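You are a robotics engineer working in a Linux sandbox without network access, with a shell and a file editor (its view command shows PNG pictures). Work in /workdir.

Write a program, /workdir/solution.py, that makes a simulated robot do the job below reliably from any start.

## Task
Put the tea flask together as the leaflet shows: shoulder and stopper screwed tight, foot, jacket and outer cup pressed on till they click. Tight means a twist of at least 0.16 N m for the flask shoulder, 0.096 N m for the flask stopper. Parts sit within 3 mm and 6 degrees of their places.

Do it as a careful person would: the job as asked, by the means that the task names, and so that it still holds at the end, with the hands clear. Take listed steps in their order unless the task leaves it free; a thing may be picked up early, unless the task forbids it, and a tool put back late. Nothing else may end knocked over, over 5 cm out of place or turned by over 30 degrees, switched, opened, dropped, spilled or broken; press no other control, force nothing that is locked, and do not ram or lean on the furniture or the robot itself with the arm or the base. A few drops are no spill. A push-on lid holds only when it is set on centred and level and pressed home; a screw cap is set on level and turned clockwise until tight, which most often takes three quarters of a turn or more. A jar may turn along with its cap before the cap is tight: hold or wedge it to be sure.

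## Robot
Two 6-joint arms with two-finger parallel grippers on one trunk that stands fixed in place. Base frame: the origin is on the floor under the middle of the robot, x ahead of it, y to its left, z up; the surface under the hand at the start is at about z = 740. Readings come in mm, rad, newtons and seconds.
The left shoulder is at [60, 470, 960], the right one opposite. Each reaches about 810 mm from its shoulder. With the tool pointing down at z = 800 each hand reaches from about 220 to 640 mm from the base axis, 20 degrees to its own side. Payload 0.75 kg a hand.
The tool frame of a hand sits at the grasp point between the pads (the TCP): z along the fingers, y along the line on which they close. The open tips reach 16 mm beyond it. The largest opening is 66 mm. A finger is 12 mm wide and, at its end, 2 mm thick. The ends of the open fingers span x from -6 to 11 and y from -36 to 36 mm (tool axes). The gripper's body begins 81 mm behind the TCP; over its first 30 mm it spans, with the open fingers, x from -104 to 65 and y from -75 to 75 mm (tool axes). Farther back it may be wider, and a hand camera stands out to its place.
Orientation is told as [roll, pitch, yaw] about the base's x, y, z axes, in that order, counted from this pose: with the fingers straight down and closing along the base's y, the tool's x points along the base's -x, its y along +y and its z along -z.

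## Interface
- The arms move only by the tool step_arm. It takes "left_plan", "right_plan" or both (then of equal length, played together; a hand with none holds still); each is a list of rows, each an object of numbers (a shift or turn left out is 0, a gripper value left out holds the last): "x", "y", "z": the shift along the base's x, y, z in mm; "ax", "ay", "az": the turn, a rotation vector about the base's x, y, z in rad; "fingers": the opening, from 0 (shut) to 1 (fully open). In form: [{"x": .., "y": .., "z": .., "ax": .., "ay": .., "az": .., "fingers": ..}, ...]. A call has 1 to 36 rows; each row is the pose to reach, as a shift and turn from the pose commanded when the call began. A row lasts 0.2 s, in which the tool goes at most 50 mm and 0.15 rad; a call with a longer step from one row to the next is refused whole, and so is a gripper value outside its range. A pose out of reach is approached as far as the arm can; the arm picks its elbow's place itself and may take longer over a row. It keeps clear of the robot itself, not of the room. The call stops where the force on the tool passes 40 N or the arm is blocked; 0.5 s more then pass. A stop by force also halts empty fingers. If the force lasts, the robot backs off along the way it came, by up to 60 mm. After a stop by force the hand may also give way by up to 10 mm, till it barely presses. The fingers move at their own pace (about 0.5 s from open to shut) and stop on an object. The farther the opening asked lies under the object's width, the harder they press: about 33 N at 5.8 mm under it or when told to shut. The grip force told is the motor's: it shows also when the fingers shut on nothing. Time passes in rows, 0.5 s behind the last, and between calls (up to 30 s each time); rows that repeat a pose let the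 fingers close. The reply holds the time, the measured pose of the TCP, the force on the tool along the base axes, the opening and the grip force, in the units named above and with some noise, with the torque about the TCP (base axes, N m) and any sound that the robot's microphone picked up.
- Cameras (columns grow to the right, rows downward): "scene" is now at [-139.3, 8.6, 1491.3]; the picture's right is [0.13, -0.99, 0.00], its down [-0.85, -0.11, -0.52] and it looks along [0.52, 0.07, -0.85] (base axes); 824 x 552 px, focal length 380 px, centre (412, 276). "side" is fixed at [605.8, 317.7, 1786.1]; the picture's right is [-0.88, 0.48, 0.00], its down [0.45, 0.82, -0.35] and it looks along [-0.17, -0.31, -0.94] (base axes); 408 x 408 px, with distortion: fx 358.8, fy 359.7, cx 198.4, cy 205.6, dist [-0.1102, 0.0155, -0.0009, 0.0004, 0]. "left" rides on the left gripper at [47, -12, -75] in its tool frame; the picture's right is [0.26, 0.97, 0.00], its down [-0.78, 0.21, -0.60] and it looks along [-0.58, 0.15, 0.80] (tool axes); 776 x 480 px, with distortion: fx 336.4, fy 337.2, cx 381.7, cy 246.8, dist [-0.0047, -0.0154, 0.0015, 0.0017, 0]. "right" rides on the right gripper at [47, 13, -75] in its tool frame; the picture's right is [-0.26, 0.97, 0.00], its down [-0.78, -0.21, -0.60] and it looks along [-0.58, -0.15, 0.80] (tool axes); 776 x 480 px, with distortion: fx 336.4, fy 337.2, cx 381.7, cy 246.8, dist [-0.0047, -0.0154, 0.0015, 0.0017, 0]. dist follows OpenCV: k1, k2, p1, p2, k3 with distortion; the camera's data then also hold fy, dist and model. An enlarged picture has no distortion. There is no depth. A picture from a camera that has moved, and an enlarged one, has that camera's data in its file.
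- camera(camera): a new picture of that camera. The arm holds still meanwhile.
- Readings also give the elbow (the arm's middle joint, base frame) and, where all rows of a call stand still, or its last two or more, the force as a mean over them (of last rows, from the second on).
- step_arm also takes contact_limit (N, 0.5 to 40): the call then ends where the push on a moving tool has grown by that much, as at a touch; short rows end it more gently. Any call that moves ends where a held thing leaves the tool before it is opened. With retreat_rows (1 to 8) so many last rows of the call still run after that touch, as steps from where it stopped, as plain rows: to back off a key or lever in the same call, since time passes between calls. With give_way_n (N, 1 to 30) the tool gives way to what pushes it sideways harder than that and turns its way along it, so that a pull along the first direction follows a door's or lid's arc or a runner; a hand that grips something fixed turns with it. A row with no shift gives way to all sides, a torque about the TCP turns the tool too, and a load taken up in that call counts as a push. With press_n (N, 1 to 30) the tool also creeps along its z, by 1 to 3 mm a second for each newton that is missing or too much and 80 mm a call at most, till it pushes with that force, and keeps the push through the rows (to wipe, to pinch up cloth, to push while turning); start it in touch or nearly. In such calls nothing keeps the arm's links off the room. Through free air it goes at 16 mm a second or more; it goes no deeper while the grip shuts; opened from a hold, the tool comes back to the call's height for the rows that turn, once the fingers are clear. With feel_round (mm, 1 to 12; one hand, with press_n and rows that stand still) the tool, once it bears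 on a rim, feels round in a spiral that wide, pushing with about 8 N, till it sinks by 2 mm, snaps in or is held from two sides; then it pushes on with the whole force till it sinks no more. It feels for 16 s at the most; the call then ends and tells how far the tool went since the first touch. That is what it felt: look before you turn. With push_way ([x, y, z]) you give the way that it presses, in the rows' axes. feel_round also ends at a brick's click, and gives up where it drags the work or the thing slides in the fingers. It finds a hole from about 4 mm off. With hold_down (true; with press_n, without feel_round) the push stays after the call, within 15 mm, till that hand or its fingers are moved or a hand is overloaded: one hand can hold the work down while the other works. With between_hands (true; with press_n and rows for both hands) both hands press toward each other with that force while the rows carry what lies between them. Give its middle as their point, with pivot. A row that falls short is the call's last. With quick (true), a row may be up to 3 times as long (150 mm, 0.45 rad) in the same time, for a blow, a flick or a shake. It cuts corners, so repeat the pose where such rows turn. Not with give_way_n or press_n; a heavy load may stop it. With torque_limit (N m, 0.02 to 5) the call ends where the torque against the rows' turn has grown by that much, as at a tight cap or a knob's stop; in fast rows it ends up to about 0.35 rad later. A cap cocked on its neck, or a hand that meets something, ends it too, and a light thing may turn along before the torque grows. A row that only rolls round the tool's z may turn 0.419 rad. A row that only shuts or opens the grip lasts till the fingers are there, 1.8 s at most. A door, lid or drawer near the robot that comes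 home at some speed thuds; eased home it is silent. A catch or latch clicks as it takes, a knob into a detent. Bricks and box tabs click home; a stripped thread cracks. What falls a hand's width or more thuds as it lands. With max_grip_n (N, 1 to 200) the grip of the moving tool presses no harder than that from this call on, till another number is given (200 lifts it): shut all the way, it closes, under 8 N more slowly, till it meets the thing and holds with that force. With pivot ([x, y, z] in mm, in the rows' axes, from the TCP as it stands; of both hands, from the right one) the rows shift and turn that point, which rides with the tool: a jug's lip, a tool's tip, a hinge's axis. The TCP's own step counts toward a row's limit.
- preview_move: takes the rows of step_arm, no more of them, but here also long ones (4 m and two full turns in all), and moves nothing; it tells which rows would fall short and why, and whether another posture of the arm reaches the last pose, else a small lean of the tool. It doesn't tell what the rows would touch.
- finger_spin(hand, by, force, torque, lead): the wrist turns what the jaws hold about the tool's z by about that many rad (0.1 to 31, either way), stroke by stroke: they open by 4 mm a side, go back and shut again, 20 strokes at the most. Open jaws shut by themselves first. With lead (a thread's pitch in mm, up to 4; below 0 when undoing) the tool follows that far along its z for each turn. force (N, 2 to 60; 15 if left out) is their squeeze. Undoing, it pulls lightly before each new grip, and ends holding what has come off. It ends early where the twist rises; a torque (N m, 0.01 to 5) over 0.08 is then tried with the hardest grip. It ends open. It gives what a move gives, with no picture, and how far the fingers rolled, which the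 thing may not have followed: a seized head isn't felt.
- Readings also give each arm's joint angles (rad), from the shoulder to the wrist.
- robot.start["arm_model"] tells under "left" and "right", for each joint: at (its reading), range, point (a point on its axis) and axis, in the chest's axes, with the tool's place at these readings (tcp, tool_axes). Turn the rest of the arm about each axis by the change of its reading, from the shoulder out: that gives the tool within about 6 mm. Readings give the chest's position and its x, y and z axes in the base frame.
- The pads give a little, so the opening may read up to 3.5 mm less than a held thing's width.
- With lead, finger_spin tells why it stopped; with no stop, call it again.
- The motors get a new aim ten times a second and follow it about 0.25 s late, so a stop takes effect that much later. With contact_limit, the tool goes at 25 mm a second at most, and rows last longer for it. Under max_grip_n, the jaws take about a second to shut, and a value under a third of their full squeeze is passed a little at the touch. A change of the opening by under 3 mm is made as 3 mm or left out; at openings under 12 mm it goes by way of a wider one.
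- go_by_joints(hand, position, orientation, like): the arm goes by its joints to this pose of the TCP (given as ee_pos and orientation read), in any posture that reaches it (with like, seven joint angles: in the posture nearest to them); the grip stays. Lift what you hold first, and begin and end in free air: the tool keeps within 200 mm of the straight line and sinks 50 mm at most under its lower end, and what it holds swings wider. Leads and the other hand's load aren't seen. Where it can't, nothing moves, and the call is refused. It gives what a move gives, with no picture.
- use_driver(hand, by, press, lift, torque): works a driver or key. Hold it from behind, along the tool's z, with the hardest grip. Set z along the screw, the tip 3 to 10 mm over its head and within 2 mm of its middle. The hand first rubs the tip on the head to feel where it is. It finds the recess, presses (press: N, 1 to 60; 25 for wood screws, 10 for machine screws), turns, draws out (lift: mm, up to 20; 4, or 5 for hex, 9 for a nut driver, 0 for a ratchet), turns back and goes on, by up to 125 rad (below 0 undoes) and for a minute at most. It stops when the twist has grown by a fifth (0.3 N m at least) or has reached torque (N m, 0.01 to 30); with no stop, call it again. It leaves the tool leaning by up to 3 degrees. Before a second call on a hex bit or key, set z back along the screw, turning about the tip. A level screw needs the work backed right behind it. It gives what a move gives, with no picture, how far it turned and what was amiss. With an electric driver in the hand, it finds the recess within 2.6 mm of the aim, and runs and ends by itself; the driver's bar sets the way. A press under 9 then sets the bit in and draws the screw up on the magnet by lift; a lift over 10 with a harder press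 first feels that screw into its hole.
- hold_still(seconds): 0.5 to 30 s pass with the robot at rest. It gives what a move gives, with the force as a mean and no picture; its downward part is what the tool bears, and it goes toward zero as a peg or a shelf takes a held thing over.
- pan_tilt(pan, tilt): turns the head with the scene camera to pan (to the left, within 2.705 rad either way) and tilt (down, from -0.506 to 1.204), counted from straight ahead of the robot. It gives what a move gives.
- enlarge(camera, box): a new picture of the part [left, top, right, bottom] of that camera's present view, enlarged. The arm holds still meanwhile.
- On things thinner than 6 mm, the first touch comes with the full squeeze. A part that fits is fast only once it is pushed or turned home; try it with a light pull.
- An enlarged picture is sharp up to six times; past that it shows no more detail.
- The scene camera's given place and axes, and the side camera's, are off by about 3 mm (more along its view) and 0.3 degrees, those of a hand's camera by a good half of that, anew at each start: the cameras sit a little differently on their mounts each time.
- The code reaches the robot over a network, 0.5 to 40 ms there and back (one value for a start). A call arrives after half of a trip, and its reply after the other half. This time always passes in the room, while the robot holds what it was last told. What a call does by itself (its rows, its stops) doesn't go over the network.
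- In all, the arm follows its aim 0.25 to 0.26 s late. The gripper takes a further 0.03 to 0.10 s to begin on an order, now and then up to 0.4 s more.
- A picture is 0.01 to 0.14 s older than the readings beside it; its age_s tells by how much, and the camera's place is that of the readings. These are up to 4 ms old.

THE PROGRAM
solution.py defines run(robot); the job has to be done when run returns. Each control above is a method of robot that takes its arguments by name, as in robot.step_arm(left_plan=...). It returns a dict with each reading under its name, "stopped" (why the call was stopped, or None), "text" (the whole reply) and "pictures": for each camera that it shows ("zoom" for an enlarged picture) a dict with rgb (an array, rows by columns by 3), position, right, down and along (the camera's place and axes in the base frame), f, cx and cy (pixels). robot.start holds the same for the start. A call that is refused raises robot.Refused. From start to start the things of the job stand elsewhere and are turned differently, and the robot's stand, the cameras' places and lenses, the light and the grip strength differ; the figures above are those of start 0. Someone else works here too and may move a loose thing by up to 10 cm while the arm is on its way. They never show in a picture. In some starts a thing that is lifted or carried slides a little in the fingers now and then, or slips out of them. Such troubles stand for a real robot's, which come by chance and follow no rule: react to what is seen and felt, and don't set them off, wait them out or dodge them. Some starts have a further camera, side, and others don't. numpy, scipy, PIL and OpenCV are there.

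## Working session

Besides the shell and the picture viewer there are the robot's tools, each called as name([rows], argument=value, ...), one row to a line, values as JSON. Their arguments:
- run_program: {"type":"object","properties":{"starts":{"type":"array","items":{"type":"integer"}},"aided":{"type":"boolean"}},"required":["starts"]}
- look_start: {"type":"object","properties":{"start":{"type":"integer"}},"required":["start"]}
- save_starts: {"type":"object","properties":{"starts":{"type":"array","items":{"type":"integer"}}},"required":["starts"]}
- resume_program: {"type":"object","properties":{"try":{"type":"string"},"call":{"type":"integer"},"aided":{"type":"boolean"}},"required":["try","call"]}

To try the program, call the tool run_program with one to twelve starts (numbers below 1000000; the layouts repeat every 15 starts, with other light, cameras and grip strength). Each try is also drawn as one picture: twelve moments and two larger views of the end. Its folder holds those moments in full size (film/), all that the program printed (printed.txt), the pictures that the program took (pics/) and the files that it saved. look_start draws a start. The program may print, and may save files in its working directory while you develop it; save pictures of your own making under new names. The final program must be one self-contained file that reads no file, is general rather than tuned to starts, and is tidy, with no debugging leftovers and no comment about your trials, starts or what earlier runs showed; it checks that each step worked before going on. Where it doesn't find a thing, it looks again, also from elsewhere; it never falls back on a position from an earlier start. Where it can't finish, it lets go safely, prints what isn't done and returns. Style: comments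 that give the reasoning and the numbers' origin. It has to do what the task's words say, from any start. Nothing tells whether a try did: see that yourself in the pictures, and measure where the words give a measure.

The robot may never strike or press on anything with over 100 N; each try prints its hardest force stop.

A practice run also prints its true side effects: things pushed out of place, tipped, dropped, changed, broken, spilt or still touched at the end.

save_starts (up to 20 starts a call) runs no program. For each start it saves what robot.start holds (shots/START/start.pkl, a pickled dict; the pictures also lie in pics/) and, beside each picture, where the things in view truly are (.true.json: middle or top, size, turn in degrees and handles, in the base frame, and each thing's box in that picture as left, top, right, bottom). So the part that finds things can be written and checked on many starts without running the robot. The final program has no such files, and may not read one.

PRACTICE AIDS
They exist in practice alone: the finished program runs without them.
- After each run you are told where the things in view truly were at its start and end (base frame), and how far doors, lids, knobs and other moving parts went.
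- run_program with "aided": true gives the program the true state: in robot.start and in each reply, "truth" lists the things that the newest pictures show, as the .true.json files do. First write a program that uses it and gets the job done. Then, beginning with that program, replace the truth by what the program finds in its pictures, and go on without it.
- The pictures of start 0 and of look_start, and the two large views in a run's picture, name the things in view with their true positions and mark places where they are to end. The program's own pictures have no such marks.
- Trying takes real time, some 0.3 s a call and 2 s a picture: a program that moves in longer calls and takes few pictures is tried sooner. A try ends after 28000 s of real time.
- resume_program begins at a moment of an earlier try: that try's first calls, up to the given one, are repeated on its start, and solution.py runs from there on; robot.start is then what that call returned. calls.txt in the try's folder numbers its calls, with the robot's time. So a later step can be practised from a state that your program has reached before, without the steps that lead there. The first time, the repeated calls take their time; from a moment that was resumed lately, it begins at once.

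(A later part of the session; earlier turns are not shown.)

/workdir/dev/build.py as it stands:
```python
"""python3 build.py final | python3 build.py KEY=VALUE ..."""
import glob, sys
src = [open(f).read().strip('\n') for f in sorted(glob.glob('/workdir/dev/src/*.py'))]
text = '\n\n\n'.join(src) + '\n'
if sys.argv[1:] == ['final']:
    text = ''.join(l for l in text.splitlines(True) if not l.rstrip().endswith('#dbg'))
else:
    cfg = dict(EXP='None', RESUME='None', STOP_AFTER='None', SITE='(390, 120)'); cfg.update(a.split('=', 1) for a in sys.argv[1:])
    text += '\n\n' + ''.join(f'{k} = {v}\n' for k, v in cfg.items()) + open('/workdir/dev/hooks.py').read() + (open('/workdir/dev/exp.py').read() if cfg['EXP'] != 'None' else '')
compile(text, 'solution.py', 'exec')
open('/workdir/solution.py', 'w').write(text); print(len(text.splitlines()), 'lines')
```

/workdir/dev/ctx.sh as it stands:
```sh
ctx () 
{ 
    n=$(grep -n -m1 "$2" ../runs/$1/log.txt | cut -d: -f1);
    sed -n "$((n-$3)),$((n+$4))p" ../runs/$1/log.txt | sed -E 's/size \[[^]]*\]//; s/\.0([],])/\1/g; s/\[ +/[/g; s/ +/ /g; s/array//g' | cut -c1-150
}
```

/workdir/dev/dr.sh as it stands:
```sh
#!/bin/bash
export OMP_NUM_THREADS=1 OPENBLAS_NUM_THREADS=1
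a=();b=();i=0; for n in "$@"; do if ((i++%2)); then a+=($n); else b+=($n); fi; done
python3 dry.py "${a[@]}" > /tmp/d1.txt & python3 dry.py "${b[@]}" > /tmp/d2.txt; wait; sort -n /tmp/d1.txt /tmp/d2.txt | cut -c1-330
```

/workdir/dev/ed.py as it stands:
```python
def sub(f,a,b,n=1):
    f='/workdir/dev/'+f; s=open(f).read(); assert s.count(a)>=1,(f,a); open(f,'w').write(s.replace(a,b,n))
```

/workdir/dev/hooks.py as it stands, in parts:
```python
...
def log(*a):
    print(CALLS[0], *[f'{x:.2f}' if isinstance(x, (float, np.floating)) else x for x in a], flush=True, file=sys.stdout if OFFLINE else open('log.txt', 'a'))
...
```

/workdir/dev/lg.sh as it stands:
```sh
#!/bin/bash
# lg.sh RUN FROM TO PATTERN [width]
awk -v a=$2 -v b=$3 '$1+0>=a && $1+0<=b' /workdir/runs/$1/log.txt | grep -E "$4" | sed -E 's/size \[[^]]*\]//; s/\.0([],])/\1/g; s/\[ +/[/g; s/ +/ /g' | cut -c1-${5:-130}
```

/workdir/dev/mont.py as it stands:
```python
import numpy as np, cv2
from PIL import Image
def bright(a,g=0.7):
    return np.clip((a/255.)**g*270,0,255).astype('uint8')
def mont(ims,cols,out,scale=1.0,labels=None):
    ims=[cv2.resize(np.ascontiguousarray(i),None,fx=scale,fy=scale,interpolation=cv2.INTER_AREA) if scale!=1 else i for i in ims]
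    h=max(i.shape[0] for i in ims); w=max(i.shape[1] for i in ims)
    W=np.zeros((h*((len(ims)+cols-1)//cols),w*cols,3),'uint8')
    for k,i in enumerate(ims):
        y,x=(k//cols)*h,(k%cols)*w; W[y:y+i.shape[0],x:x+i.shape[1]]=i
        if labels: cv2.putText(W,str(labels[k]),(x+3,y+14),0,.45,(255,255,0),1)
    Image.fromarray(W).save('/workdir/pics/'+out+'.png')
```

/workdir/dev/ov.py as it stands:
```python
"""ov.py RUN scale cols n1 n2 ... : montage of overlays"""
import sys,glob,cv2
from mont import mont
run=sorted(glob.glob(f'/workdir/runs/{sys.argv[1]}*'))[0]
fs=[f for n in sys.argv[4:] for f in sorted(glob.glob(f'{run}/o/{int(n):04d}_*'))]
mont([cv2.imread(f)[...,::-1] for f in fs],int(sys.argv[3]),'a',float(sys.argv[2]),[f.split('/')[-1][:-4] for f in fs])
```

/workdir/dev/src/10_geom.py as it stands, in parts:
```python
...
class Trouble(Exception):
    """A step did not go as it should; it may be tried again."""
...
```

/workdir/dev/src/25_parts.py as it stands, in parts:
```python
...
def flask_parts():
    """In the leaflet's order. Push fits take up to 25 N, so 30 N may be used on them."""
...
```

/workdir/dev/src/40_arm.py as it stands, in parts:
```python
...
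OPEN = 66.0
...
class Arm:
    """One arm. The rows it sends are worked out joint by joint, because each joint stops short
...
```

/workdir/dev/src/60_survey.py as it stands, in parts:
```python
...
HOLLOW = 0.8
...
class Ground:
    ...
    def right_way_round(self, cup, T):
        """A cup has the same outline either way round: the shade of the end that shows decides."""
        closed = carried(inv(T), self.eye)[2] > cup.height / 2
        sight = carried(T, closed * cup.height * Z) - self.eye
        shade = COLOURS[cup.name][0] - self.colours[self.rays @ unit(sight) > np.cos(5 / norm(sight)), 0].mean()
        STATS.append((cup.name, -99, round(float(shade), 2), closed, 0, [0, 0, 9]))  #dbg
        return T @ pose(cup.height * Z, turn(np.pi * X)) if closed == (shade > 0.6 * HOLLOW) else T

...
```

```bash
cd /workdir/dev; python3 - <<'E'
from ed import sub
sub('src/60_survey.py','shade > 0.6 * HOLLOW','shade > 0.55 * HOLLOW')
E
cat > exp.py <<'E'
_run = run
def inject(seed):
    r, send = np.random.default_rng(seed), Arm.send
    names = [p.name for p in flask_parts()]
    todo = {*r.choice(names[:9], 2, replace=False), r.choice(names[9:])}
    log('WILL DROP', todo)
    def send2(self, orders, fingers=None, **k):
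        if self.held and self.held.name in todo and len(orders) > 4 and r.random() < min(len(orders) / 40, 0.7):
            todo.remove(self.held.name)
            send(self, orders[:max(int(len(orders) * r.uniform(0.2, 1.0)), 2)])
            log('INJECT', self.held.name, self.held.centre, self.held.axis)
            part, self.held = self.held, None
            send(self, [self.order] * 4, min(self.opening + 25, OPEN))
            self.aim = self.q
            part.T, part.fallen = None, True
            raise Trouble('injected')
        send(self, orders, fingers, **k)
    Arm.send = send2
def run(robot):
    inject(int(abs(sum(robot.start['pictures']['scene']['position'])) * 1000))
    _run(robot)
E
python3 build.py; ./dr.sh 0 1 2 3 4 5 6 7 8 9 10 11 12 13 14 | cut -c1-170; python3 build.py EXP=1; df -h /workdir | tail -1
```

```text
2421 lines
0 FAIL 2s [ 331.00   89.00] 9 boot:l12 !!foot: Dry.lower() takes 3 positional arguments but 4 were given !!foot: 'FE' object has no attribute 'lenses' !!foot: 'FE' object
1 FAIL 2s [ 343.00  150.00] 10 liner:l0 boot:l0 !!foot: Dry.lower() takes 3 positional arguments but 4 were given !!foot: 'FE' object has no attribute 'lenses' !!foot: 'F
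2 FAIL 3s [ 364.00  169.00] 11 jacket:l0 boot:l22 boot:l0 !!foot: Dry.lower() takes 3 positional arguments but 4 were given !!foot: 'FE' object has no attribute 'lenses' 
3 FAIL 2s [ 383.00  135.00] 10 shoulder:l0 boot:l22 !!foot: Dry.lower() takes 3 positional arguments but 4 were given !!foot: 'FE' object has no attribute 'lenses' !!foot
4 FAIL 2s [ 393.00  145.00] 10 liner:l0 boot:l0 !!foot: Dry.lower() takes 3 positional arguments but 4 were given !!foot: 'FE' object has no attribute 'lenses' !!foot: 'F
5 FAIL 2s [ 348.00  123.00] 10 shoulder:l0 boot:l22 !!foot: Dry.lower() takes 3 positional arguments but 4 were given !!foot: 'FE' object has no attribute 'lenses' !!foot
6 FAIL 4s [ 370.00  149.00] 12 outer cup:l0 boot:l0 cushion:l0 foot:l30 !!foot: Dry.lower() takes 3 positional arguments but 4 were given !!foot: 'FE' object has no attri
7 FAIL 2s [ 348.00  133.00] 10 strainer:l0 boot:l0 !!foot: Dry.lower() takes 3 positional arguments but 4 were given !!foot: 'FE' object has no attribute 'lenses' !!foot:
8 FAIL 4s [ 319.00   77.00] 11 inner cup:l0 boot:l0 foot:l22 !!foot: Dry.lower() takes 3 positional arguments but 4 were given !!foot: 'FE' object has no attribute 'lense
9 FAIL 4s [ 374.00  182.00] 10 boot:l0 foot:l30 !!foot: Dry.lower() takes 3 positional arguments but 4 were given !!foot: 'FE' object has no attribute 'lenses' !!foot: 'F
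10 FAIL 1s [ 371.00  134.00] 9 boot:l0 !!foot: Dry.lower() takes 3 positional arguments but 4 were given !!foot: 'FE' object has no attribute 'lenses' !!foot: 'FE' object
11 FAIL 24s [ 390.00  136.00] 12 outer cup:l0 boot:l0 shoulder:l12 foot:l53 !!foot: Dry.lower() takes 3 positional arguments but 4 were given !!foot: 'FE' object has no a
12 FAIL 2s [ 386.00  146.00] 10 strainer:l0 boot:l12 !!foot: Dry.lower() takes 3 positional arguments but 4 were given !!foot: 'FE' object has no attribute 'lenses' !!foo
13 FAIL 7s [ 351.00  153.00] 12 loop:l43 shoulder:l0 boot:l0 foot:l22 !!foot: Dry.lower() takes 3 positional arguments but 4 were given !!foot: 'FE' object has no attribu
14 FAIL 2s [ 346.00  112.00] 10 boot:l0 foot:l12 !!foot: Dry.lower() takes 3 positional arguments but 4 were given !!foot: 'FE' object has no attribute 'lenses' !!foot: '
2442 lines
/dev/vda        252G   13G   69G  16% /
```

```bash
cd /workdir/dev; grep -n "def lower" dry.py; sed -i -E 's/def lower\((s|self), ?arm, ?(d|depths)\)/def lower(\1,arm,\2,touch=0)/' dry.py; grep -n "def lower" dry.py; python3 build.py; ./dr.sh 0 1 2 3 4 5 6 7 8 9 10 11 12 13 14 | cut -c1-200; python3 build.py EXP=1
```

```text
56:    def lower(s,arm,depths):
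56:    def lower(s,arm,depths,touch=0):
2421 lines
0 OK 40s [ 331.00   89.00] 7 boot:l12 cushion:l37 loop:r43 gasket:r0 strainer:r22 stopper:r43 inner cup:r0
1 OK 38s [ 343.00  150.00] 6 liner:l0 boot:l0 jacket:l41 gasket:r0 strainer:r22 stopper:r0
2 OK 10s [ 364.00  169.00] 8 jacket:l0 boot:l22 boot:l0 cushion:l30 loop:r12 strainer:r12 shoulder:r0 stopper:l12
3 OK 15s [ 383.00  135.00] 6 shoulder:l0 boot:l22 loop:r0 strainer:l30 stopper:r48 inner cup:r0
4 OK 19s [ 393.00  145.00] 7 liner:l0 boot:l0 loop:r43 shoulder:l12 stopper:r0 inner cup:r0 outer cup:l43
5 OK 34s [ 348.00  123.00] 7 shoulder:l0 boot:l22 liner:l30 loop:l22 gasket:r0 stopper:l57 inner cup:r0
6 OK 18s [ 370.00  149.00] 8 outer cup:l0 boot:l0 cushion:l0 foot:l30 strainer:r0 shoulder:r0 stopper:l43 inner cup:r30
7 OK 56s [ 348.00  133.00] 8 strainer:l0 boot:l0 cushion:l43 liner:l26 loop:r30 shoulder:r0 stopper:r48 inner cup:r0
8 OK 22s [ 319.00   77.00] 6 inner cup:l0 boot:l0 foot:l22 jacket:l30 loop:r0 shoulder:l22
9 OK 15s [ 374.00  182.00] 9 boot:l0 foot:l30 cushion:r0 jacket:l21 loop:r0 gasket:r0 shoulder:r0 stopper:r48 inner cup:r0
10 OK 47s [ 371.00  134.00] 7 boot:l0 jacket:l34 loop:l22 gasket:r0 shoulder:r22 stopper:r48 inner cup:r12
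11 OK 40s [ 390.00  136.00] 8 outer cup:l0 boot:l0 shoulder:l12 foot:l53 loop:r30 strainer:l57 stopper:r12 inner cup:r0
12 OK 14s [ 386.00  146.00] 5 strainer:l0 boot:l12 loop:r0 shoulder:r0 stopper:r37
13 OK 27s [ 351.00  153.00] 10 loop:l43 shoulder:l0 boot:l0 foot:l22 cushion:l30 liner:l26 loop:r0 gasket:r12 stopper:r48 inner cup:r0
14 OK 85s [ 346.00  112.00] 8 boot:l0 foot:l12 shoulder:l12 jacket:l43 loop:l0 strainer:r22 stopper:r0 inner cup:r0
2442 lines
```

run_program(starts=[211,212,213,214,215,216,217,218,219,220], aided=true)

```text
start 211: the program ran to its end; ended at 2634 s after 1300 calls; force stops 0; side effects: none; picture: runs/036_start211/film.png
truly, at the start (base frame, mm): flask boot middle [431.0, 326.0, 746.0], turned -146.0 degrees; liner cushion middle [536.0, 318.0, 752.0], turned 84.0 degrees; steel liner middle [442.0, 207.0, 764.0], turned -98.0 degrees; carry loop middle [319.0, -87.0, 748.0], turned 83.0 degrees; neck gasket middle [619.0, -286.0, 745.0], turned -13.0 degrees; tea strainer middle [513.0, -22.0, 767.0], turned 165.0 degrees; inner cup middle [582.0, 92.0, 764.0], turned 84.0 degrees; flask foot middle [314.0, 475.0, 755.0], turned 27.0 degrees; flask jacket middle [747.0, 315.0, 772.0], turned 88.0 degrees; flask shoulder middle [445.0, 82.0, 767.0], turned -46.0 degrees; flask stopper middle [494.0, -180.0, 753.0], turned 24.0 degrees; outer cup middle [567.0, 532.0, 766.0], turned -168.0 degrees; liner block middle [610.0, 340.0, 752.0], turned -90.0 degrees
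truly, at the end (base frame, mm): flask boot middle [334.0, 150.0, 746.0], turned 176.0 degrees; liner cushion middle [334.0, 149.0, 772.0], turned 127.0 degrees; steel liner middle [333.0, 150.0, 855.0], turned -4.0 degrees; carry loop middle [319.0, 155.0, 890.0], turned 162.0 degrees; neck gasket middle [333.0, 150.0, 925.0], turned 117.0 degrees; tea strainer middle [333.0, 150.0, 922.0], turned -76.0 degrees; inner cup middle [333.0, 150.0, 958.0], turned 155.0 degrees; flask foot middle [334.0, 150.0, 759.0], turned 102.0 degrees; flask jacket middle [334.0, 150.0, 839.0], turned 44.0 degrees; flask shoulder middle [334.0, 150.0, 933.0], turned -139.0 degrees; flask stopper middle [334.0, 150.0, 964.0], turned -23.0 degrees; outer cup middle [352.0, 148.0, 996.0], turned -131.0 degrees
boot: the boot is not where it was
boot: injected
foot: injected
outer cup: injected
outer cup: the outer cup is not where it was
outer cup: the outer cup is not where it was
outer cup: the outer cup is not where it was
outer cup: the outer cup is not where it was
outer cup: the outer cup is not where it was
outer cup: the outer cup is not where it was
outer cup: the outer cup is not where it was
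Not put in: outer cup

start 212: the program ran to its end; ended at 2115 s after 1093 calls; force stops 0; side effects: none; picture: runs/036_start212/film.png
truly, at the start (base frame, mm): flask boot middle [542.0, 17.0, 746.0], turned -87.0 degrees; liner cushion middle [691.0, 231.0, 752.0], turned -152.0 degrees; steel liner middle [507.0, 330.0, 764.0], turned 6.0 degrees; carry loop middle [538.0, -223.0, 748.0], turned -89.0 degrees; neck gasket middle [359.0, 5.0, 745.0], turned -47.0 degrees; tea strainer middle [542.0, -91.0, 767.0], turned -10.0 degrees; inner cup middle [264.0, 64.0, 764.0], turned -18.0 degrees; flask foot middle [475.0, 110.0, 755.0], turned 80.0 degrees; flask jacket middle [449.0, 218.0, 772.0], turned 158.0 degrees; flask shoulder middle [451.0, -136.0, 767.0], turned 6.0 degrees; flask stopper middle [607.0, 191.0, 753.0], turned -126.0 degrees; outer cup middle [503.0, 505.0, 766.0], turned 26.0 degrees; liner block middle [610.0, 340.0, 752.0], turned -90.0 degrees; flask leaflet middle [765.0, -167.0, 873.0], turned -94.0 degrees
truly, at the end (base frame, mm): flask boot middle [361.0, 155.0, 746.0], turned -98.0 degrees; liner cushion middle [361.0, 154.0, 772.0], turned -100.0 degrees; steel liner middle [361.0, 155.0, 855.0], turned 11.0 degrees; carry loop middle [347.0, 160.0, 890.0], turned 159.0 degrees; neck gasket middle [361.0, 155.0, 925.0], turned 58.0 degrees; tea strainer middle [362.0, 154.0, 922.0], turned -162.0 degrees; inner cup middle [477.0, 25.0, 764.0], turned -30.0 degrees; flask foot middle [361.0, 155.0, 759.0], turned 150.0 degrees; flask jacket middle [361.0, 155.0, 839.0], turned 111.0 degrees; flask shoulder middle [361.0, 155.0, 933.0], turned -152.0 degrees; flask stopper middle [543.0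, 303.0, 753.0], turned 116.0 degrees; outer cup middle [503.0, 505.0, 766.0], turned 26.0 degrees
cushion: the cushion cannot be made out at the flask
shoulder: injected
stopper: injected
stopper: the stopper is nowhere to be seen
stopper: the stopper is nowhere to be seen
stopper: the stopper is nowhere to be seen
stopper: the stopper is nowhere to be seen
stopper: the stopper is nowhere to be seen
stopper: the stopper is nowhere to be seen
stopper: the stopper is nowhere to be seen
Not put in: stopper, inner cup, outer cup

start 213: the program ran to its end; ended at 921 s after 447 calls; force stops 0; side effects: none; picture: runs/036_start213/film.png
truly, at the start (base frame, mm): flask boot middle [654.0, 194.0, 746.0], turned -8.0 degrees; liner cushion middle [519.0, 210.0, 752.0], turned 143.0 degrees; steel liner middle [269.0, 313.0, 764.0], turned 56.0 degrees; carry loop middle [512.0, -187.0, 748.0], turned 172.0 degrees; neck gasket middle [621.0, 302.0, 745.0], turned -148.0 degrees; tea strainer middle [551.0, 16.0, 767.0], turned 65.0 degrees; inner cup middle [407.0, -106.0, 764.0], turned -96.0 degrees; flask foot middle [300.0, 509.0, 755.0], turned 32.0 degrees; flask jacket middle [352.0, 389.0, 772.0], turned 95.0 degrees; flask shoulder middle [344.0, 65.0, 767.0], turned 104.0 degrees; flask stopper middle [620.0, -29.0, 753.0], turned 54.0 degrees; outer cup middle [427.0, 263.0, 766.0], turned -92.0 degrees
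truly, at the end (base frame, mm): flask boot middle [370.0, 141.0, 746.0], turned -118.0 degrees; liner cushion middle [370.0, 140.0, 772.0], turned -141.0 degrees; steel liner middle [370.0, 141.0, 855.0], turned 30.0 degrees; carry loop middle [512.0, -187.0, 748.0], turned 172.0 degrees; neck gasket middle [529.0, 349.0, 745.0], turned -157.0 degrees; tea strainer middle [551.0, 16.0, 767.0], turned 65.0 degrees; inner cup middle [407.0, -106.0, 764.0], turned -96.0 degrees; flask foot middle [370.0, 141.0, 759.0], turned 62.0 degrees; flask jacket middle [731.0, 153.0, 772.0], turned -4.0 degrees; flask shoulder middle [510.0, 485.0, 767.0], turned 160.0 degrees; flask stopper middle [620.0, -29.0, 753.0], turned 54.0 degrees; outer cup middle [427.0, 263.0, 766.0], turned -92.0 degrees
boot: injected
boot: the left arm did not get there: stopped in row 7 (left hand): the held thing left the tool; the commanded pose is now the measured one
liner: the left arm did not get there: stopped in row 8 (left hand): the held thing left the tool; the commanded pose is now the measured one
jacket: injected
jacket: the left arm did not get there: stopped in row 12 (left hand): the held thing left the tool; the commanded pose is now the measured one
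jacket: the hands have no room to work on the jacket
jacket: the hands have no room to work on the jacket
jacket: the hands have no room to work on the jacket
jacket: the hands have no room to work on the jacket
jacket: the hands have no room to work on the jacket
jacket: the hands have no room to work on the jacket
Not put in: jacket, loop, gasket, strainer, shoulder, stopper, inner cup, outer cup

start 214: the program ran to its end; ended at 2014 s after 1088 calls; force stops 0; side effects: none; picture: runs/036_start214/film.png
truly, at the start (base frame, mm): flask boot middle [354.0, 171.0, 746.0], turned 64.0 degrees; liner cushion middle [458.0, 477.0, 752.0], turned 122.0 degrees; steel liner middle [396.0, 104.0, 764.0], turned 137.0 degrees; carry loop middle [601.0, -45.0, 748.0], turned -139.0 degrees; neck gasket middle [653.0, 224.0, 745.0], turned 156.0 degrees; tea strainer middle [365.0, -90.0, 767.0], turned -9.0 degrees; inner cup middle [489.0, -266.0, 764.0], turned 36.0 degrees; flask foot middle [518.0, 264.0, 755.0], turned 94.0 degrees; flask jacket middle [316.0, 329.0, 772.0], turned 91.0 degrees; flask shoulder middle [561.0, 121.0, 767.0], turned 22.0 degrees; flask stopper middle [275.0, -102.0, 753.0], turned 138.0 degrees; outer cup middle [756.0, 385.0, 766.0], turned -4.0 degrees; liner block middle [610.0, 340.0, 752.0], turned -90.0 degrees
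truly, at the end (base frame, mm): flask boot middle [388.0, 148.0, 746.0], turned 64.0 degrees; liner cushion middle [388.0, 147.0, 772.0], turned 164.0 degrees; steel liner middle [388.0, 148.0, 855.0], turned 59.0 degrees; carry loop middle [401.0, 156.0, 890.0], turned 31.0 degrees; neck gasket middle [387.0, 148.0, 925.0], turned -144.0 degrees; tea strainer middle [388.0, 148.0, 922.0], turned 93.0 degrees; inner cup middle [387.0, 149.0, 958.0], turned 157.0 degrees; flask foot middle [388.0, 148.0, 759.0], turned 155.0 degrees; flask jacket middle [388.0, 148.0, 839.0], turned 120.0 degrees; flask shoulder middle [388.0, 148.0, 933.0], turned -84.0 degrees; flask stopper middle [388.0, 148.0, 964.0], turned -7.0 degrees; outer cup middle [388.0, 148.0, 961.0], turned 41.0 degrees
jacket: injected
jacket: the fingers missed the jacket
jacket: the fingers missed the jacket
loop: injected
stopper: injected
The flask is together.

start 215: the program ran to its end; ended at 2110 s after 1131 calls; force stops 0; side effects: none; picture: runs/036_start215/film.png
truly, at the start (base frame, mm): flask boot middle [657.0, 200.0, 746.0], turned 126.0 degrees; liner cushion middle [458.0, 180.0, 752.0], turned -11.0 degrees; steel liner middle [603.0, 309.0, 764.0], turned -95.0 degrees; carry loop middle [562.0, 64.0, 748.0], turned 62.0 degrees; neck gasket middle [539.0, -143.0, 745.0], turned -57.0 degrees; tea strainer middle [566.0, 180.0, 767.0], turned -178.0 degrees; inner cup middle [424.0, -81.0, 764.0], turned -59.0 degrees; flask foot middle [384.0, 354.0, 755.0], turned 3.0 degrees; flask jacket middle [389.0, 643.0, 772.0], turned 140.0 degrees; flask shoulder middle [389.0, 94.0, 767.0], turned 142.0 degrees; flask stopper middle [675.0, 69.0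, 753.0], turned 153.0 degrees; outer cup middle [297.0, 507.0, 766.0], turned 18.0 degrees; liner block middle [610.0, 390.0, 752.0], turned -90.0 degrees
truly, at the end (base frame, mm): flask boot middle [352.0, 119.0, 746.0], turned 106.0 degrees; liner cushion middle [352.0, 119.0, 772.0], turned 67.0 degrees; steel liner middle [352.0, 120.0, 855.0], turned 29.0 degrees; carry loop middle [365.0, 128.0, 890.0], turned 35.0 degrees; neck gasket middle [352.0, 119.0, 925.0], turned 178.0 degrees; tea strainer middle [353.0, 120.0, 922.0], turned 47.0 degrees; inner cup middle [352.0, 120.0, 958.0], turned 51.0 degrees; flask foot middle [352.0, 119.0, 759.0], turned 66.0 degrees; flask jacket middle [352.0, 119.0, 839.0], turned 58.0 degrees; flask shoulder middle [352.0, 119.0, 933.0], turned 51.0 degrees; flask stopper middle [352.0, 119.0, 964.0], turned 50.0 degrees; outer cup middle [352.0, 119.0, 961.0], turned 49.0 degrees
boot: injected
liner: injected
jacket: the jacket is not where it was
The flask is together.

start 216: the program ran to its end; ended at 1114 s after 484 calls; force stops 0; side effects: none; picture: runs/036_start216/film.png
truly, at the start (base frame, mm): flask boot middle [514.0, 187.0, 746.0], turned -145.0 degrees; liner cushion middle [349.0, 252.0, 752.0], turned -89.0 degrees; steel liner middle [671.0, 197.0, 764.0], turned -104.0 degrees; carry loop middle [305.0, 26.0, 748.0], turned -95.0 degrees; neck gasket middle [449.0, 41.0, 745.0], turned -153.0 degrees; tea strainer middle [506.0, -122.0, 767.0], turned 14.0 degrees; inner cup middle [538.0, -22.0, 764.0], turned 52.0 degrees; flask foot middle [718.0, 329.0, 755.0], turned -145.0 degrees; flask jacket middle [484.0, 449.0, 772.0], turned -10.0 degrees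; flask shoulder middle [363.0, -233.0, 767.0], turned -116.0 degrees; flask stopper middle [633.0, 121.0, 753.0], turned 0.0 degrees; outer cup middle [372.0, 136.0, 766.0], turned -133.0 degrees; liner block middle [610.0, 340.0, 752.0], turned -90.0 degrees; flask leaflet middle [733.0, -135.0, 873.0], turned -91.0 degrees
truly, at the end (base frame, mm): flask boot middle [405.0, 134.0, 746.0], turned -157.0 degrees; liner cushion middle [405.0, 133.0, 782.0], turned 2.0 degrees; steel liner middle [671.0, 197.0, 764.0], turned -104.0 degrees; carry loop middle [360.0, 583.0, 748.0], turned -9.0 degrees; neck gasket middle [456.0, 301.0, 745.0], turned -126.0 degrees; tea strainer middle [506.0, -122.0, 767.0], turned 14.0 degrees; inner cup middle [538.0, -22.0, 764.0], turned 52.0 degrees; flask foot middle [405.0, 134.0, 759.0], turned -99.0 degrees; flask jacket middle [484.0, 449.0, 772.0], turned -10.0 degrees; flask shoulder middle [363.0, -233.0, 767.0], turned -116.0 degrees; flask stopper middle [633.0, 121.0, 753.0], turned 0.0 degrees; outer cup middle [346.0, 368.0, 766.0], turned -106.0 degrees
cushion: injected
cushion: the cushion is not where it was
cushion: the cushion is not where it was
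cushion: the cushion is not where it was
cushion: the cushion is not where it was
cushion: the cushion is not where it was
cushion: the cushion is not where it was
cushion: the hands have no room to work on the cushion
Not put in: cushion, liner, jacket, loop, gasket, strainer, shoulder, stopper, inner cup, outer cup

start 217: the program ran to its end; ended at 1809 s after 989 calls; force stops 0; side effects: none; picture: runs/036_start217/film.png
truly, at the start (base frame, mm): flask boot middle [261.0, 274.0, 746.0], turned 25.0 degrees; liner cushion middle [626.0, 110.0, 752.0], turned -178.0 degrees; steel liner middle [538.0, 321.0, 764.0], turned 175.0 degrees; carry loop middle [595.0, -93.0, 748.0], turned 172.0 degrees; neck gasket middle [415.0, 304.0, 745.0], turned -55.0 degrees; tea strainer middle [382.0, 118.0, 767.0], turned -122.0 degrees; inner cup middle [312.0, -147.0, 764.0], turned 8.0 degrees; flask foot middle [480.0, 127.0, 755.0], turned 167.0 degrees; flask jacket middle [628.0, 568.0, 772.0], turned 18.0 degrees; flask shoulder middle [452.0, -101.0, 767.0], turned -5.0 degrees; flask stopper middle [635.0, -241.0, 753.0], turned -128.0 degrees; outer cup middle [508.0, 428.0, 766.0], turned -137.0 degrees; liner block middle [610.0, 340.0, 752.0], turned -90.0 degrees
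truly, at the end (base frame, mm): 
loop: injected
stopper: injected
stopper: the stopper is nowhere to be seen
stopper: the hands have no room to work on the stopper
stopper: the stopper is nowhere to be seen
stopper: the stopper is nowhere to be seen
stopper: the stopper is nowhere to be seen
stopper: the stopper is nowhere to be seen
stopper: the stopper is nowhere to be seen
Not put in: stopper, inner cup, outer cup

start 218: the program ran to its end; ended at 2234 s after 1140 calls; force stops 0; side effects: none; picture: runs/036_start218/film.png
truly, at the start (base frame, mm): flask boot middle [562.0, 227.0, 746.0], turned 114.0 degrees; liner cushion middle [513.0, 642.0, 752.0], turned -8.0 degrees; steel liner middle [477.0, 497.0, 764.0], turned -123.0 degrees; carry loop middle [499.0, -112.0, 748.0], turned -117.0 degrees; neck gasket middle [431.0, 285.0, 745.0], turned 0.0 degrees; tea strainer middle [426.0, 153.0, 767.0], turned -14.0 degrees; inner cup middle [364.0, 178.0, 764.0], turned -84.0 degrees; flask foot middle [693.0, 362.0, 755.0], turned 92.0 degrees; flask jacket middle [729.0, 545.0, 772.0], turned 120.0 degrees; flask shoulder middle [502.0, 28.0, 767.0], turned -90.0 degrees; flask stopper middle [481.0, 367.0, 753.0], turned -65.0 degrees; outer cup middle [570.0, 347.0, 766.0], turned -140.0 degrees; liner block middle [610.0, 440.0, 752.0], turned -90.0 degrees
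truly, at the end (base frame, mm): flask boot middle [320.0, 80.0, 746.0], turned 94.0 degrees; liner cushion middle [320.0, 80.0, 772.0], turned 6.0 degrees; steel liner middle [320.0, 80.0, 855.0], turned 22.0 degrees; carry loop middle [311.0, 68.0, 890.0], turned -132.0 degrees; neck gasket middle [319.0, 80.0, 925.0], turned 61.0 degrees; tea strainer middle [319.0, 80.0, 922.0], turned 34.0 degrees; inner cup middle [387.0, 309.0, 764.0], turned -86.0 degrees; flask foot middle [320.0, 80.0, 759.0], turned 152.0 degrees; flask jacket middle [320.0, 79.0, 839.0], turned 93.0 degrees; flask shoulder middle [203.0, 377.0, 768.0], turned -60.0 degrees; flask stopper middle [481.0, 367.0, 753.0], turned -65.0 degrees; outer cup middle [574.0, 267.0, 766.0], turned -141.0 degrees; liner block middle [610.0, 440.0, 752.0], turned -90.0 degrees
foot: injected
loop: the loop does not sit as it should
loop: the loop does not sit as it should
shoulder: injected
shoulder: the shoulder is nowhere to be seen
shoulder: the shoulder is nowhere to be seen
shoulder: the shoulder is nowhere to be seen
shoulder: the shoulder is nowhere to be seen
shoulder: the shoulder is nowhere to be seen
shoulder: the shoulder is nowhere to be seen
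shoulder: the shoulder is nowhere to be seen
Not put in: shoulder, stopper, inner cup, outer cup

start 219: the program ran to its end; ended at 2068 s after 1112 calls; force stops 0; side effects: none; picture: runs/036_start219/film.png
truly, at the start (base frame, mm): flask boot middle [369.0, 376.0, 746.0], turned 127.0 degrees; liner cushion middle [471.0, -68.0, 752.0], turned 111.0 degrees; steel liner middle [523.0, 33.0, 764.0], turned 132.0 degrees; carry loop middle [575.0, -171.0, 748.0], turned 8.0 degrees; neck gasket middle [409.0, -224.0, 745.0], turned -97.0 degrees; tea strainer middle [348.0, 65.0, 767.0], turned -154.0 degrees; inner cup middle [573.0, -295.0, 764.0], turned 19.0 degrees; flask foot middle [614.0, 145.0, 755.0], turned -130.0 degrees; flask jacket middle [691.0, 494.0, 772.0], turned -132.0 degrees; flask shoulder middle [346.0, -62.0, 767.0], turned 56.0 degrees; flask stopper middle [648.0, -347.0, 753.0], turned -172.0 degrees; outer cup middle [512.0, 429.0, 766.0], turned -173.0 degrees; liner block middle [610.0, 290.0, 752.0], turned -90.0 degrees
truly, at the end (base frame, mm): flask boot middle [400.0, 169.0, 746.0], turned 104.0 degrees; liner cushion middle [401.0, 169.0, 772.0], turned 146.0 degrees; steel liner middle [401.0, 169.0, 855.0], turned 48.0 degrees; carry loop middle [390.0, 181.0, 890.0], turned 130.0 degrees; neck gasket middle [401.0, 169.0, 925.0], turned -133.0 degrees; tea strainer middle [400.0, 169.0, 922.0], turned -42.0 degrees; inner cup middle [400.0, 170.0, 958.0], turned 152.0 degrees; flask foot middle [400.0, 169.0, 759.0], turned -54.0 degrees; flask jacket middle [400.0, 169.0, 839.0], turned 167.0 degrees; flask shoulder middle [400.0, 169.0, 933.0], turned -78.0 degrees; flask stopper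 middle [400.0, 169.0, 964.0], turned 144.0 degrees; outer cup middle [400.0, 169.0, 961.0], turned -127.0 degrees
jacket: injected
gasket: injected
outer cup: injected
The flask is together.

start 220: the program ran to its end; ended at 809 s after 397 calls; force stops 0; side effects: none; picture: runs/036_start220/film.png
truly, at the start (base frame, mm): flask boot middle [440.0, 186.0, 746.0], turned -119.0 degrees; liner cushion middle [516.0, 545.0, 752.0], turned -125.0 degrees; steel liner middle [464.0, 382.0, 764.0], turned -98.0 degrees; carry loop middle [634.0, 148.0, 748.0], turned 25.0 degrees; neck gasket middle [425.0, -106.0, 745.0], turned 76.0 degrees; tea strainer middle [555.0, 328.0, 767.0], turned 129.0 degrees; inner cup middle [463.0, -28.0, 764.0], turned -130.0 degrees; flask foot middle [402.0, 492.0, 755.0], turned -123.0 degrees; flask jacket middle [745.0, 434.0, 772.0], turned 89.0 degrees; flask shoulder middle [632.0, -189.0, 767.0], turned -47.0 degrees; flask stopper middle [605.0, -2.0, 753.0], turned -168.0 degrees; outer cup middle [397.0, 646.0, 766.0], turned 69.0 degrees; liner block middle [610.0, 440.0, 752.0], turned -90.0 degrees
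truly, at the end (base frame, mm): flask boot middle [385.0, 130.0, 746.0], turned -125.0 degrees; liner cushion middle [386.0, 130.0, 772.0], turned -95.0 degrees; steel liner middle [386.0, 131.0, 855.0], turned 45.0 degrees; carry loop middle [634.0, 148.0, 748.0], turned 25.0 degrees; neck gasket middle [425.0, -106.0, 745.0], turned 76.0 degrees; tea strainer middle [555.0, 328.0, 767.0], turned 129.0 degrees; inner cup middle [463.0, -28.0, 764.0], turned -130.0 degrees; flask foot middle [385.0, 130.0, 759.0], turned -93.0 degrees; flask jacket middle [956.0, 445.0, 771.0], turned 4.0 degrees; flask shoulder middle [632.0, -189.0, 767.0], turned -47.0 degrees; flask stopper middle [605.0, -2.0, 753.0], turned -168.0 degrees; outer cup middle [397.0, 646.0, 766.0], turned 69.0 degrees; liner block middle [610.0, 440.0, 752.0], turned -90.0 degrees
jacket: injected
jacket: the jacket is nowhere to be seen
jacket: the jacket is nowhere to be seen
jacket: the jacket is nowhere to be seen
jacket: the jacket is nowhere to be seen
jacket: the jacket is nowhere to be seen
jacket: the jacket is nowhere to be seen
jacket: the jacket is nowhere to be seen
Not put in: jacket, loop, gasket, strainer, shoulder, stopper, inner cup, outer cup
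```

```bash
cd /workdir/dev; python3 build.py final; source ctx.sh; ./lg.sh 036_start213 0 999 "INJECT|TROUBLE|gripped|!!|found|ferry" 140 | sed -n 14,60p; echo; ctx 036_start218 "loop does not sit" 46 1 | grep -v -E "hung|miss|sight"
```

```text
2307 lines
31 gripped shoulder 40.50 41
48 ferry boot left lean 30.00 [665.43 193.23 746.50] -> [380.00 140.00 740.00]
63 gripped boot 2.70 4.50
67 INJECT boot [432.14 145.77 823.69] [-0.01 -0.13 0.99]
68 TROUBLE boot injected
80 found boot (array([436.04, 156.43, 746.50]), array([-0.00, -0.00, 1.00])) TRUE [426, 158, 746] tilt 0 yaw -99.0 z [740, 753]
81 ferry boot left lean 0.00 [436.04 156.43 746.50] -> [380.00 140.00 740.00]
94 gripped boot 2.40 4.50
97 !! step_arm [] stopped in row 7 (left hand): the held thing left the tool; the commanded pose is now the measured one
97 TROUBLE boot the left arm did not get there: stopped in row 7 (left hand): the held thing left the tool; the commanded pose is now the me
109 found boot (array([400.29, 158.09, 746.50]), array([-0.00, -0.00, 1.00])) TRUE [391, 159, 746] tilt 0 yaw -112.0 z [740, 753]
110 ferry boot left lean 0.00 [400.29 158.09 746.50] -> [380.00 140.00 740.00]
120 gripped boot 3.00 4.50
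150 gripped foot 51.30 52.60
178 !! step_arm ['heard: snap'] None
196 gripped cushion 36.60 39.60
228 ferry liner left lean 15.00 [277.45 312.12 763.11] -> [278.50 523.85 762.99]
241 gripped liner 45.00 46.60
242 !! step_arm [] stopped in row 8 (left hand): the held thing left the tool; the commanded pose is now the measured one
242 TROUBLE liner the left arm did not get there: stopped in row 8 (left hand): the held thing left the tool; the commanded pose is now the 
253 found liner (array([276.16, 309.14, 763.08]), array([0.83, -0.56, 0.00])) TRUE [268, 310, 764] tilt 90 yaw 56.0 z [737, 790]
254 ferry liner left lean 15.00 [276.16 309.14 763.08] -> [278.70 523.18 762.97]
267 gripped liner 45.00 46.60
294 gripped liner 45.00 46.60
348 gripped jacket 57.00 58.60
352 INJECT jacket [468.44 270.43 964.17] [-0.39 -0.90 0.18]
353 !! step_arm ['heard: thud'] None
353 TROUBLE jacket injected
365 found jacket (array([741.78, 152.73, 771.98]), array([-0.05, -1.00, 0.01])) TRUE [731, 153, 772] tilt 89 yaw -4.0 z [736, 807]
370 ferry gasket left lean 0.00 [631.79 302.32 745.00] -> [492.00 372.00 740.00]
382 gripped gasket 5.40 5.30
385 !! step_arm ['heard: thud'] stopped in row 12 (left hand): the held thing left the tool; the commanded pose is now the measured one
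385 TROUBLE jacket the left arm did not get there: stopped in row 12 (left hand): the held thing left the tool; the commanded pose is now th
397 found gasket (array([538.55, 349.01, 745.00]), array([-0.00, -0.00, 1.00])) TRUE [529, 349, 745] tilt 0 yaw -157.0 z [740, 750]
400 TROUBLE jacket the hands have no room to work on the jacket
409 TROUBLE jacket the hands have no room to work on the jacket
418 TROUBLE jacket the hands have no room to work on the jacket
427 TROUBLE jacket the hands have no room to work on the jacket
436 TROUBLE jacket the hands have no room to work on the jacket
445 TROUBLE jacket the hands have no room to work on the jacket

524 lower 2.00 [-1.11 0.15 -0.62] [1.68 -1.73 2.45]
525 lower 4.50 [-1.31 -0.48 0.09] [1.15 -1.09 2.92]
526 lower 7.00 [-0.73 -0.97 0.60] [1.11 -1.71 2.49]
527 lower 9.50 [-0.93 -0.77 0.59] [1.21 -1.94 2.80]
528 lower 12.00 [-0.84 -0.86 1.80] [2.16 -2.73 8.38]
530 press 3.50 [-0.74 -0.76 -0.10] [0.38 -0.13 8.24]
531 press 7.00 [-0.83 -0.76 -0.10] [0.50 0.02 10.72]
535 inspect loop flask [-0.48 -0.07] host [-0.02 -0.05] loose [-0.37 -0.04 -0.10] [-0.14 -0.45 0.17] cam [0.87 -0.46 0.13] [-0.15 -0.20 0.50] [0.97 0.
535 seated? loop 1.16 16.55 11.36 False TRUE [311, 67, 904] tilt 12 yaw -131.0 z [885, 922]
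543 lower 2.00 [0.31 0.29 0.52] [1.42 -1.65 2.92]
544 lower 4.50 [0.01 0.69 0.53] [0.96 -2.28 2.42]
545 lower 7.00 [0.50 0.20 1.34] [0.93 -1.74 2.94]
546 lower 9.50 [0.32 0.38 0.95] [0.99 -1.68 3.18]
547 lower 12.00 [0.79 0.09 2.75] [0.98 -1.97 8.43]
549 press 3.50 [0.79 0.49 -0.11] [-0.13 -0.20 7.08]
550 press 7.00 [0.60 0.41 -0.10] [-0.81 0.35 9.27]
551 press 10.50 [0.69 0.41 -0.21] [1.04 -1.85 13.37]
555 inspect loop flask [0.05 -0.02] host [-0.24 -0.04] loose [0.02 -0.05 -0.18] [0.28 -0.22 0.02] cam [0.77 -0.47 0.11] [0.01 0.06 0.25] [0.97 0.93 0.
555 seated? loop 1.18 16.38 11.71 False TRUE [311, 67, 903] tilt 12 yaw -131.0 z [884, 922]
563 lower 2.00 [0.09 -0.39 1.09] [1.72 -1.64 2.64]
564 lower 4.50 [-0.30 0.01 0.40] [1.02 -1.63 2.67]
565 lower 7.00 [0.00 -0.00 0.62] [1.27 -1.70 2.75]
566 lower 9.50 [0.17 -0.57 0.20] [1.46 -1.67 2.71]
567 lower 12.00 [0.37 -0.59 1.91] [0.22 -0.70 4.36]
568 lower 14.50 [0.85 -1.07 4.13] [2.07 -2.73 14.57]
570 press 3.50 [0.45 -0.77 -0.11] [-0.19 0.40 8.53]
571 press 7.00 [0.46 -0.68 -0.20] [0.72 -1.05 12.75]
575 inspect loop flask [0.03 -0.31] host [-0.22 -0.05] loose [-0.03 -0.35 -0.24] [0.21 -0.34 -0.04] cam [0.54 -0.31 -0.06] [0.05 0.05 0.19] [0.96 0.93
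575 seated? loop 1.22 16.16 12.10 False TRUE [311, 67, 903] tilt 12 yaw -131.0 z [884, 922]
575 TROUBLE loop the loop does not sit as it should
591 flask [0.42 -0.10] [1.77 0.06] [0.80 0.78]
```

```bash
cd /workdir/dev; ./lg.sh 036_start218 440 700 "gripped|held|line|tips|landed|seated|TROUBLE|risen" 125; ./lg.sh 036_start218 470 520 "lower" 100 | head -20;  grep -h "loop tips" ../runs/03[156]*/log.txt | awk '{printf "%s ", $4}'; echo; grep -h "landed loop" ../runs/03[156]*/log.txt | awk '{printf "%s ", $4}'
```

```text
444 gripped loop 2.60 4
446 held loop [0.37 0.30 -0.16] [-0.17 0.08 0.66] 0.98 2.60 TRUE [500, -112, 788] tilt 0 yaw -117.0 z [780, 796]
477 gripped loop 31.70 33
479 held loop [0.01 0.40 -0.17] [-0.12 0.24 0.48] 0.96 31.70 TRUE [321, -83, 786] tilt 0 yaw 167.0 z [778, 794]
481 held loop [-0.05 -0.27 0.28] [0.06 0.22 -0.06] 0.94 31.70 TRUE [312, 68, 947] tilt 1 yaw -135.0 z [938, 956]
486 line 197 [-1.01 -0.39 2.19] 1.50 [0.87 -1.64 2.69]
486 line 182 [-1.01 -0.39 17.19] 1.50 [0.87 -1.64 2.69]
489 line 182 [0.49 0.21 -0.09] 0.14 [1.53 -2.16 2.74]
489 line 169 [0.49 0.21 12.91] 0.14 [1.53 -2.16 2.74]
493 line 169 [1.11 0.81 -0.74] 0.50 [0.66 -2.25 2.56]
497 line 169 [0.49 0.05 -0.61] 0.11 [4.12 -8.89 0.48]
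504 loop tips 2.27 TRUE [311, 67, 911] tilt 3 yaw -134.0 z [901, 922]
511 landed loop 7.64 TRUE [309, 66, 904] tilt 12 yaw -131.0 z [885, 924]
515 seated? loop 1.21 16.64 11.10 False TRUE [311, 67, 904] tilt 12 yaw -131.0 z [885, 923]
535 seated? loop 1.16 16.55 11.36 False TRUE [311, 67, 904] tilt 12 yaw -131.0 z [885, 922]
555 seated? loop 1.18 16.38 11.71 False TRUE [311, 67, 903] tilt 12 yaw -131.0 z [884, 922]
575 seated? loop 1.22 16.16 12.10 False TRUE [311, 67, 903] tilt 12 yaw -131.0 z [884, 922]
575 TROUBLE loop the loop does not sit as it should
595 seated? loop 0.98 15.68 11.69 False TRUE [311, 67, 903] tilt 12 yaw -131.0 z [884, 922]
616 seated? loop 1.17 16.03 12.40 False TRUE [311, 67, 903] tilt 13 yaw -131.0 z [883, 923]
635 seated? loop 1.12 16.06 12.59 False TRUE [311, 66, 903] tilt 13 yaw -131.0 z [883, 923]
657 seated? loop 1.15 15.95 12.95 False TRUE [311, 66, 902] tilt 13 yaw -131.0 z [882, 923]
657 TROUBLE loop the loop does not sit as it should
677 seated? loop 1.00 15.39 12.57 False TRUE [311, 66, 902] tilt 13 yaw -131.0 z [882, 923]
697 seated? loop 1.15 15.77 13.36 False TRUE [311, 66, 902] tilt 14 yaw -131.0 z [882, 923]
498 lower 1.39 [-0.29 -0.33 -0.18] [0.97 -2.24 2.77]
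499 lower 3.19 [-0.21 0.18 -0.40] [0.51 -1.43 2.92]
500 lower 4.99 [-0.01 0.07 1.20] [1.02 -1.32 3.80]
501 lower 6.79 [0.18 -0.02 1.30] [1.15 -1.39 4.21]
502 lower 8.59 [0.18 0.27 1.81] [1.31 -1.43 4.21]
505 lower 1.28 [0.40 0.23 1.52] [1.50 -2.09 4.10]
506 lower 6.28 [0.70 -0.20 2.00] [1.57 -1.54 3.99]
507 lower 11.28 [0.82 0.46 1.57] [1.49 -1.02 3.40]
508 lower 16.28 [0.65 -1.32 5.45] [1.86 -3.50 10.26]
0.64 1.31 0.39 1.18 0.67 0.23 0.60 0.35 0.13 0.77 0.59 0.40 0.31 0.88 0.20 0.37 0.85 0.02 0.34 0.45 0.95 0.66 0.73 0.55 2.27 0.61 
0.27 0.26 1.65 0.49 0.50 0.57 0.29 -0.35 -0.61 1.80 0.49 0.78 0.43 0.47 0.03 23.29 22.75 0.44 1.07 -0.55 0.84 -0.29 0.61 0.27 7.64 0.54 
```

```bash
cd /workdir/dev; ./lg.sh 036_start218 698 800 "gripped|held|line|tips|landed|seated|TROUBLE|risen|press" 125 | head -20; r=$(grep -l "landed loop 23" ../runs/03[156]*/log.txt | cut -d/ -f3); echo $r;  ./lg.sh $r 0 2000 "loop tips|landed loop|seated. loop| line 169" 125;  grep -h "loop tips" ../runs/02*/log.txt ../runs/030*/log.txt | awk '{printf "%s ", $4}'; echo; grep -h "landed loop" ../runs/02[7-9]*/log.txt ../runs/030*/log.txt | awk '{printf "%s ", $4}'; python3 ov.py 036_start218 0.6 1 504 515
```

```text
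712 press 3.50 [0.09 -0.81 -0.12] [0.83 -0.49 10.55]
716 seated? loop 1.18 15.62 13.64 False TRUE [311, 66, 902] tilt 14 yaw -132.0 z [881, 923]
731 press 3.50 [0.23 1.08 -3.23] [-0.78 0.85 3.42]
732 press 3.50 [-0.48 1.84 -7.69] [0.41 -0.85 3.28]
733 press 3.50 [0.79 0.24 -8.15] [1.62 -2.59 8.34]
734 press 7.00 [0.99 0.15 -8.32] [-1.16 1.24 10.39]
738 seated? loop 1.55 -0.27 0.60 False TRUE [311, 69, 890] tilt 0 yaw -131.0 z [882, 898]
750 gripped gasket 5.70 5.30
752 held gasket [-0.61 -0.42 0.13] [2.43 0.10 0.02] 0.99 5.70 TRUE [431, 285, 785] tilt 2 yaw 2.0 z [779, 791]
755 held gasket [-0.01 -0.30 0.62] [-1.02 0.50 -0.00] 0.97 5.90 TRUE [320, 80, 968] tilt 2 yaw 62.0 z [961, 974]
759 line 219 [0.24 0.02 3.65] 2.51 [5.38 -7.42 1.77]
759 line 204 [0.24 0.02 18.65] 2.51 [5.38 -7.42 1.77]
762 line 204 [-0.23 -0.08 -1.70] 0.13 [-4.07 6.41 -1.92]
769 landed gasket 15.89 TRUE [319, 79, 942] tilt 5 yaw 62.0 z [934, 950]
773 seated? gasket 0.56 16.81 4.99 False TRUE [320, 80, 942] tilt 5 yaw 62.0 z [934, 950]
789 press 3.50 [-0.91 0.82 -0.51] [-1.80 2.71 5.93]
790 press 7.00 [-1.03 0.73 -4.93] [-0.06 0.94 7.31]
791 press 7.00 [-0.73 0.63 -7.57] [1.38 -1.35 9.31]
792 press 7.00 [-0.84 0.45 -10.05] [1.91 -2.51 9.25]
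793 press 7.00 [-0.56 0.57 -12.16] [1.93 -1.93 9.65]
035_start209
549 line 169 [0.58 0.02 12.46] 0.49 [0.12 -0.94 2.50]
552 line 169 [0.59 0.48 0.68] 0.32 [0.48 -1.04 2.42]
559 loop tips 0.37 TRUE [322, 143, 913] tilt 1 yaw 165.0 z [905, 922]
561 landed loop 23.29 TRUE [322, 143, 913] tilt 1 yaw 165.0 z [905, 922]
564 line 169 [0.10 1.46 3.39] 0.51 [-0.53 -0.40 -4.12]
568 line 169 [0.45 0.07 1.54] 0.28 [4.46 -5.95 -0.20]
576 loop tips 0.85 TRUE [321, 143, 913] tilt 2 yaw 165.0 z [904, 922]
578 landed loop 22.75 TRUE [321, 143, 913] tilt 2 yaw 165.0 z [904, 922]
581 line 169 [-0.49 2.45 -0.50] 0.72 [-0.22 -0.20 -4.37]
585 line 169 [-0.46 0.24 -0.23] 0.08 [-4.00 4.88 -1.00]
592 loop tips 0.02 TRUE [321, 143, 909] tilt 1 yaw 165.0 z [899, 918]
600 landed loop 0.44 TRUE [321, 143, 891] tilt 2 yaw 165.0 z [881, 900]
604 seated? loop 0.68 0.34 0.72 False TRUE [321, 142, 890] tilt 0 yaw 165.0 z [882, 898]
0.35 1.04 2.19 0.44 0.87 0.54 0.14 0.06 0.94 2.58 4.00 2.86 0.70 1.89 2.66 0.46 0.95 0.10 0.15 0.23 2.95 0.93 0.21 0.09 
17.00 -1.25 0.62 -0.08 16.43 -0.19 -0.42 1.39 2.32 0.06 22.51 2.37 0.14 0.17 0.46 16.91 1.28 7.83 1.44 -0.06 0.34 0.95 -0.13 0.33 0.65 0.30 1.16 
```

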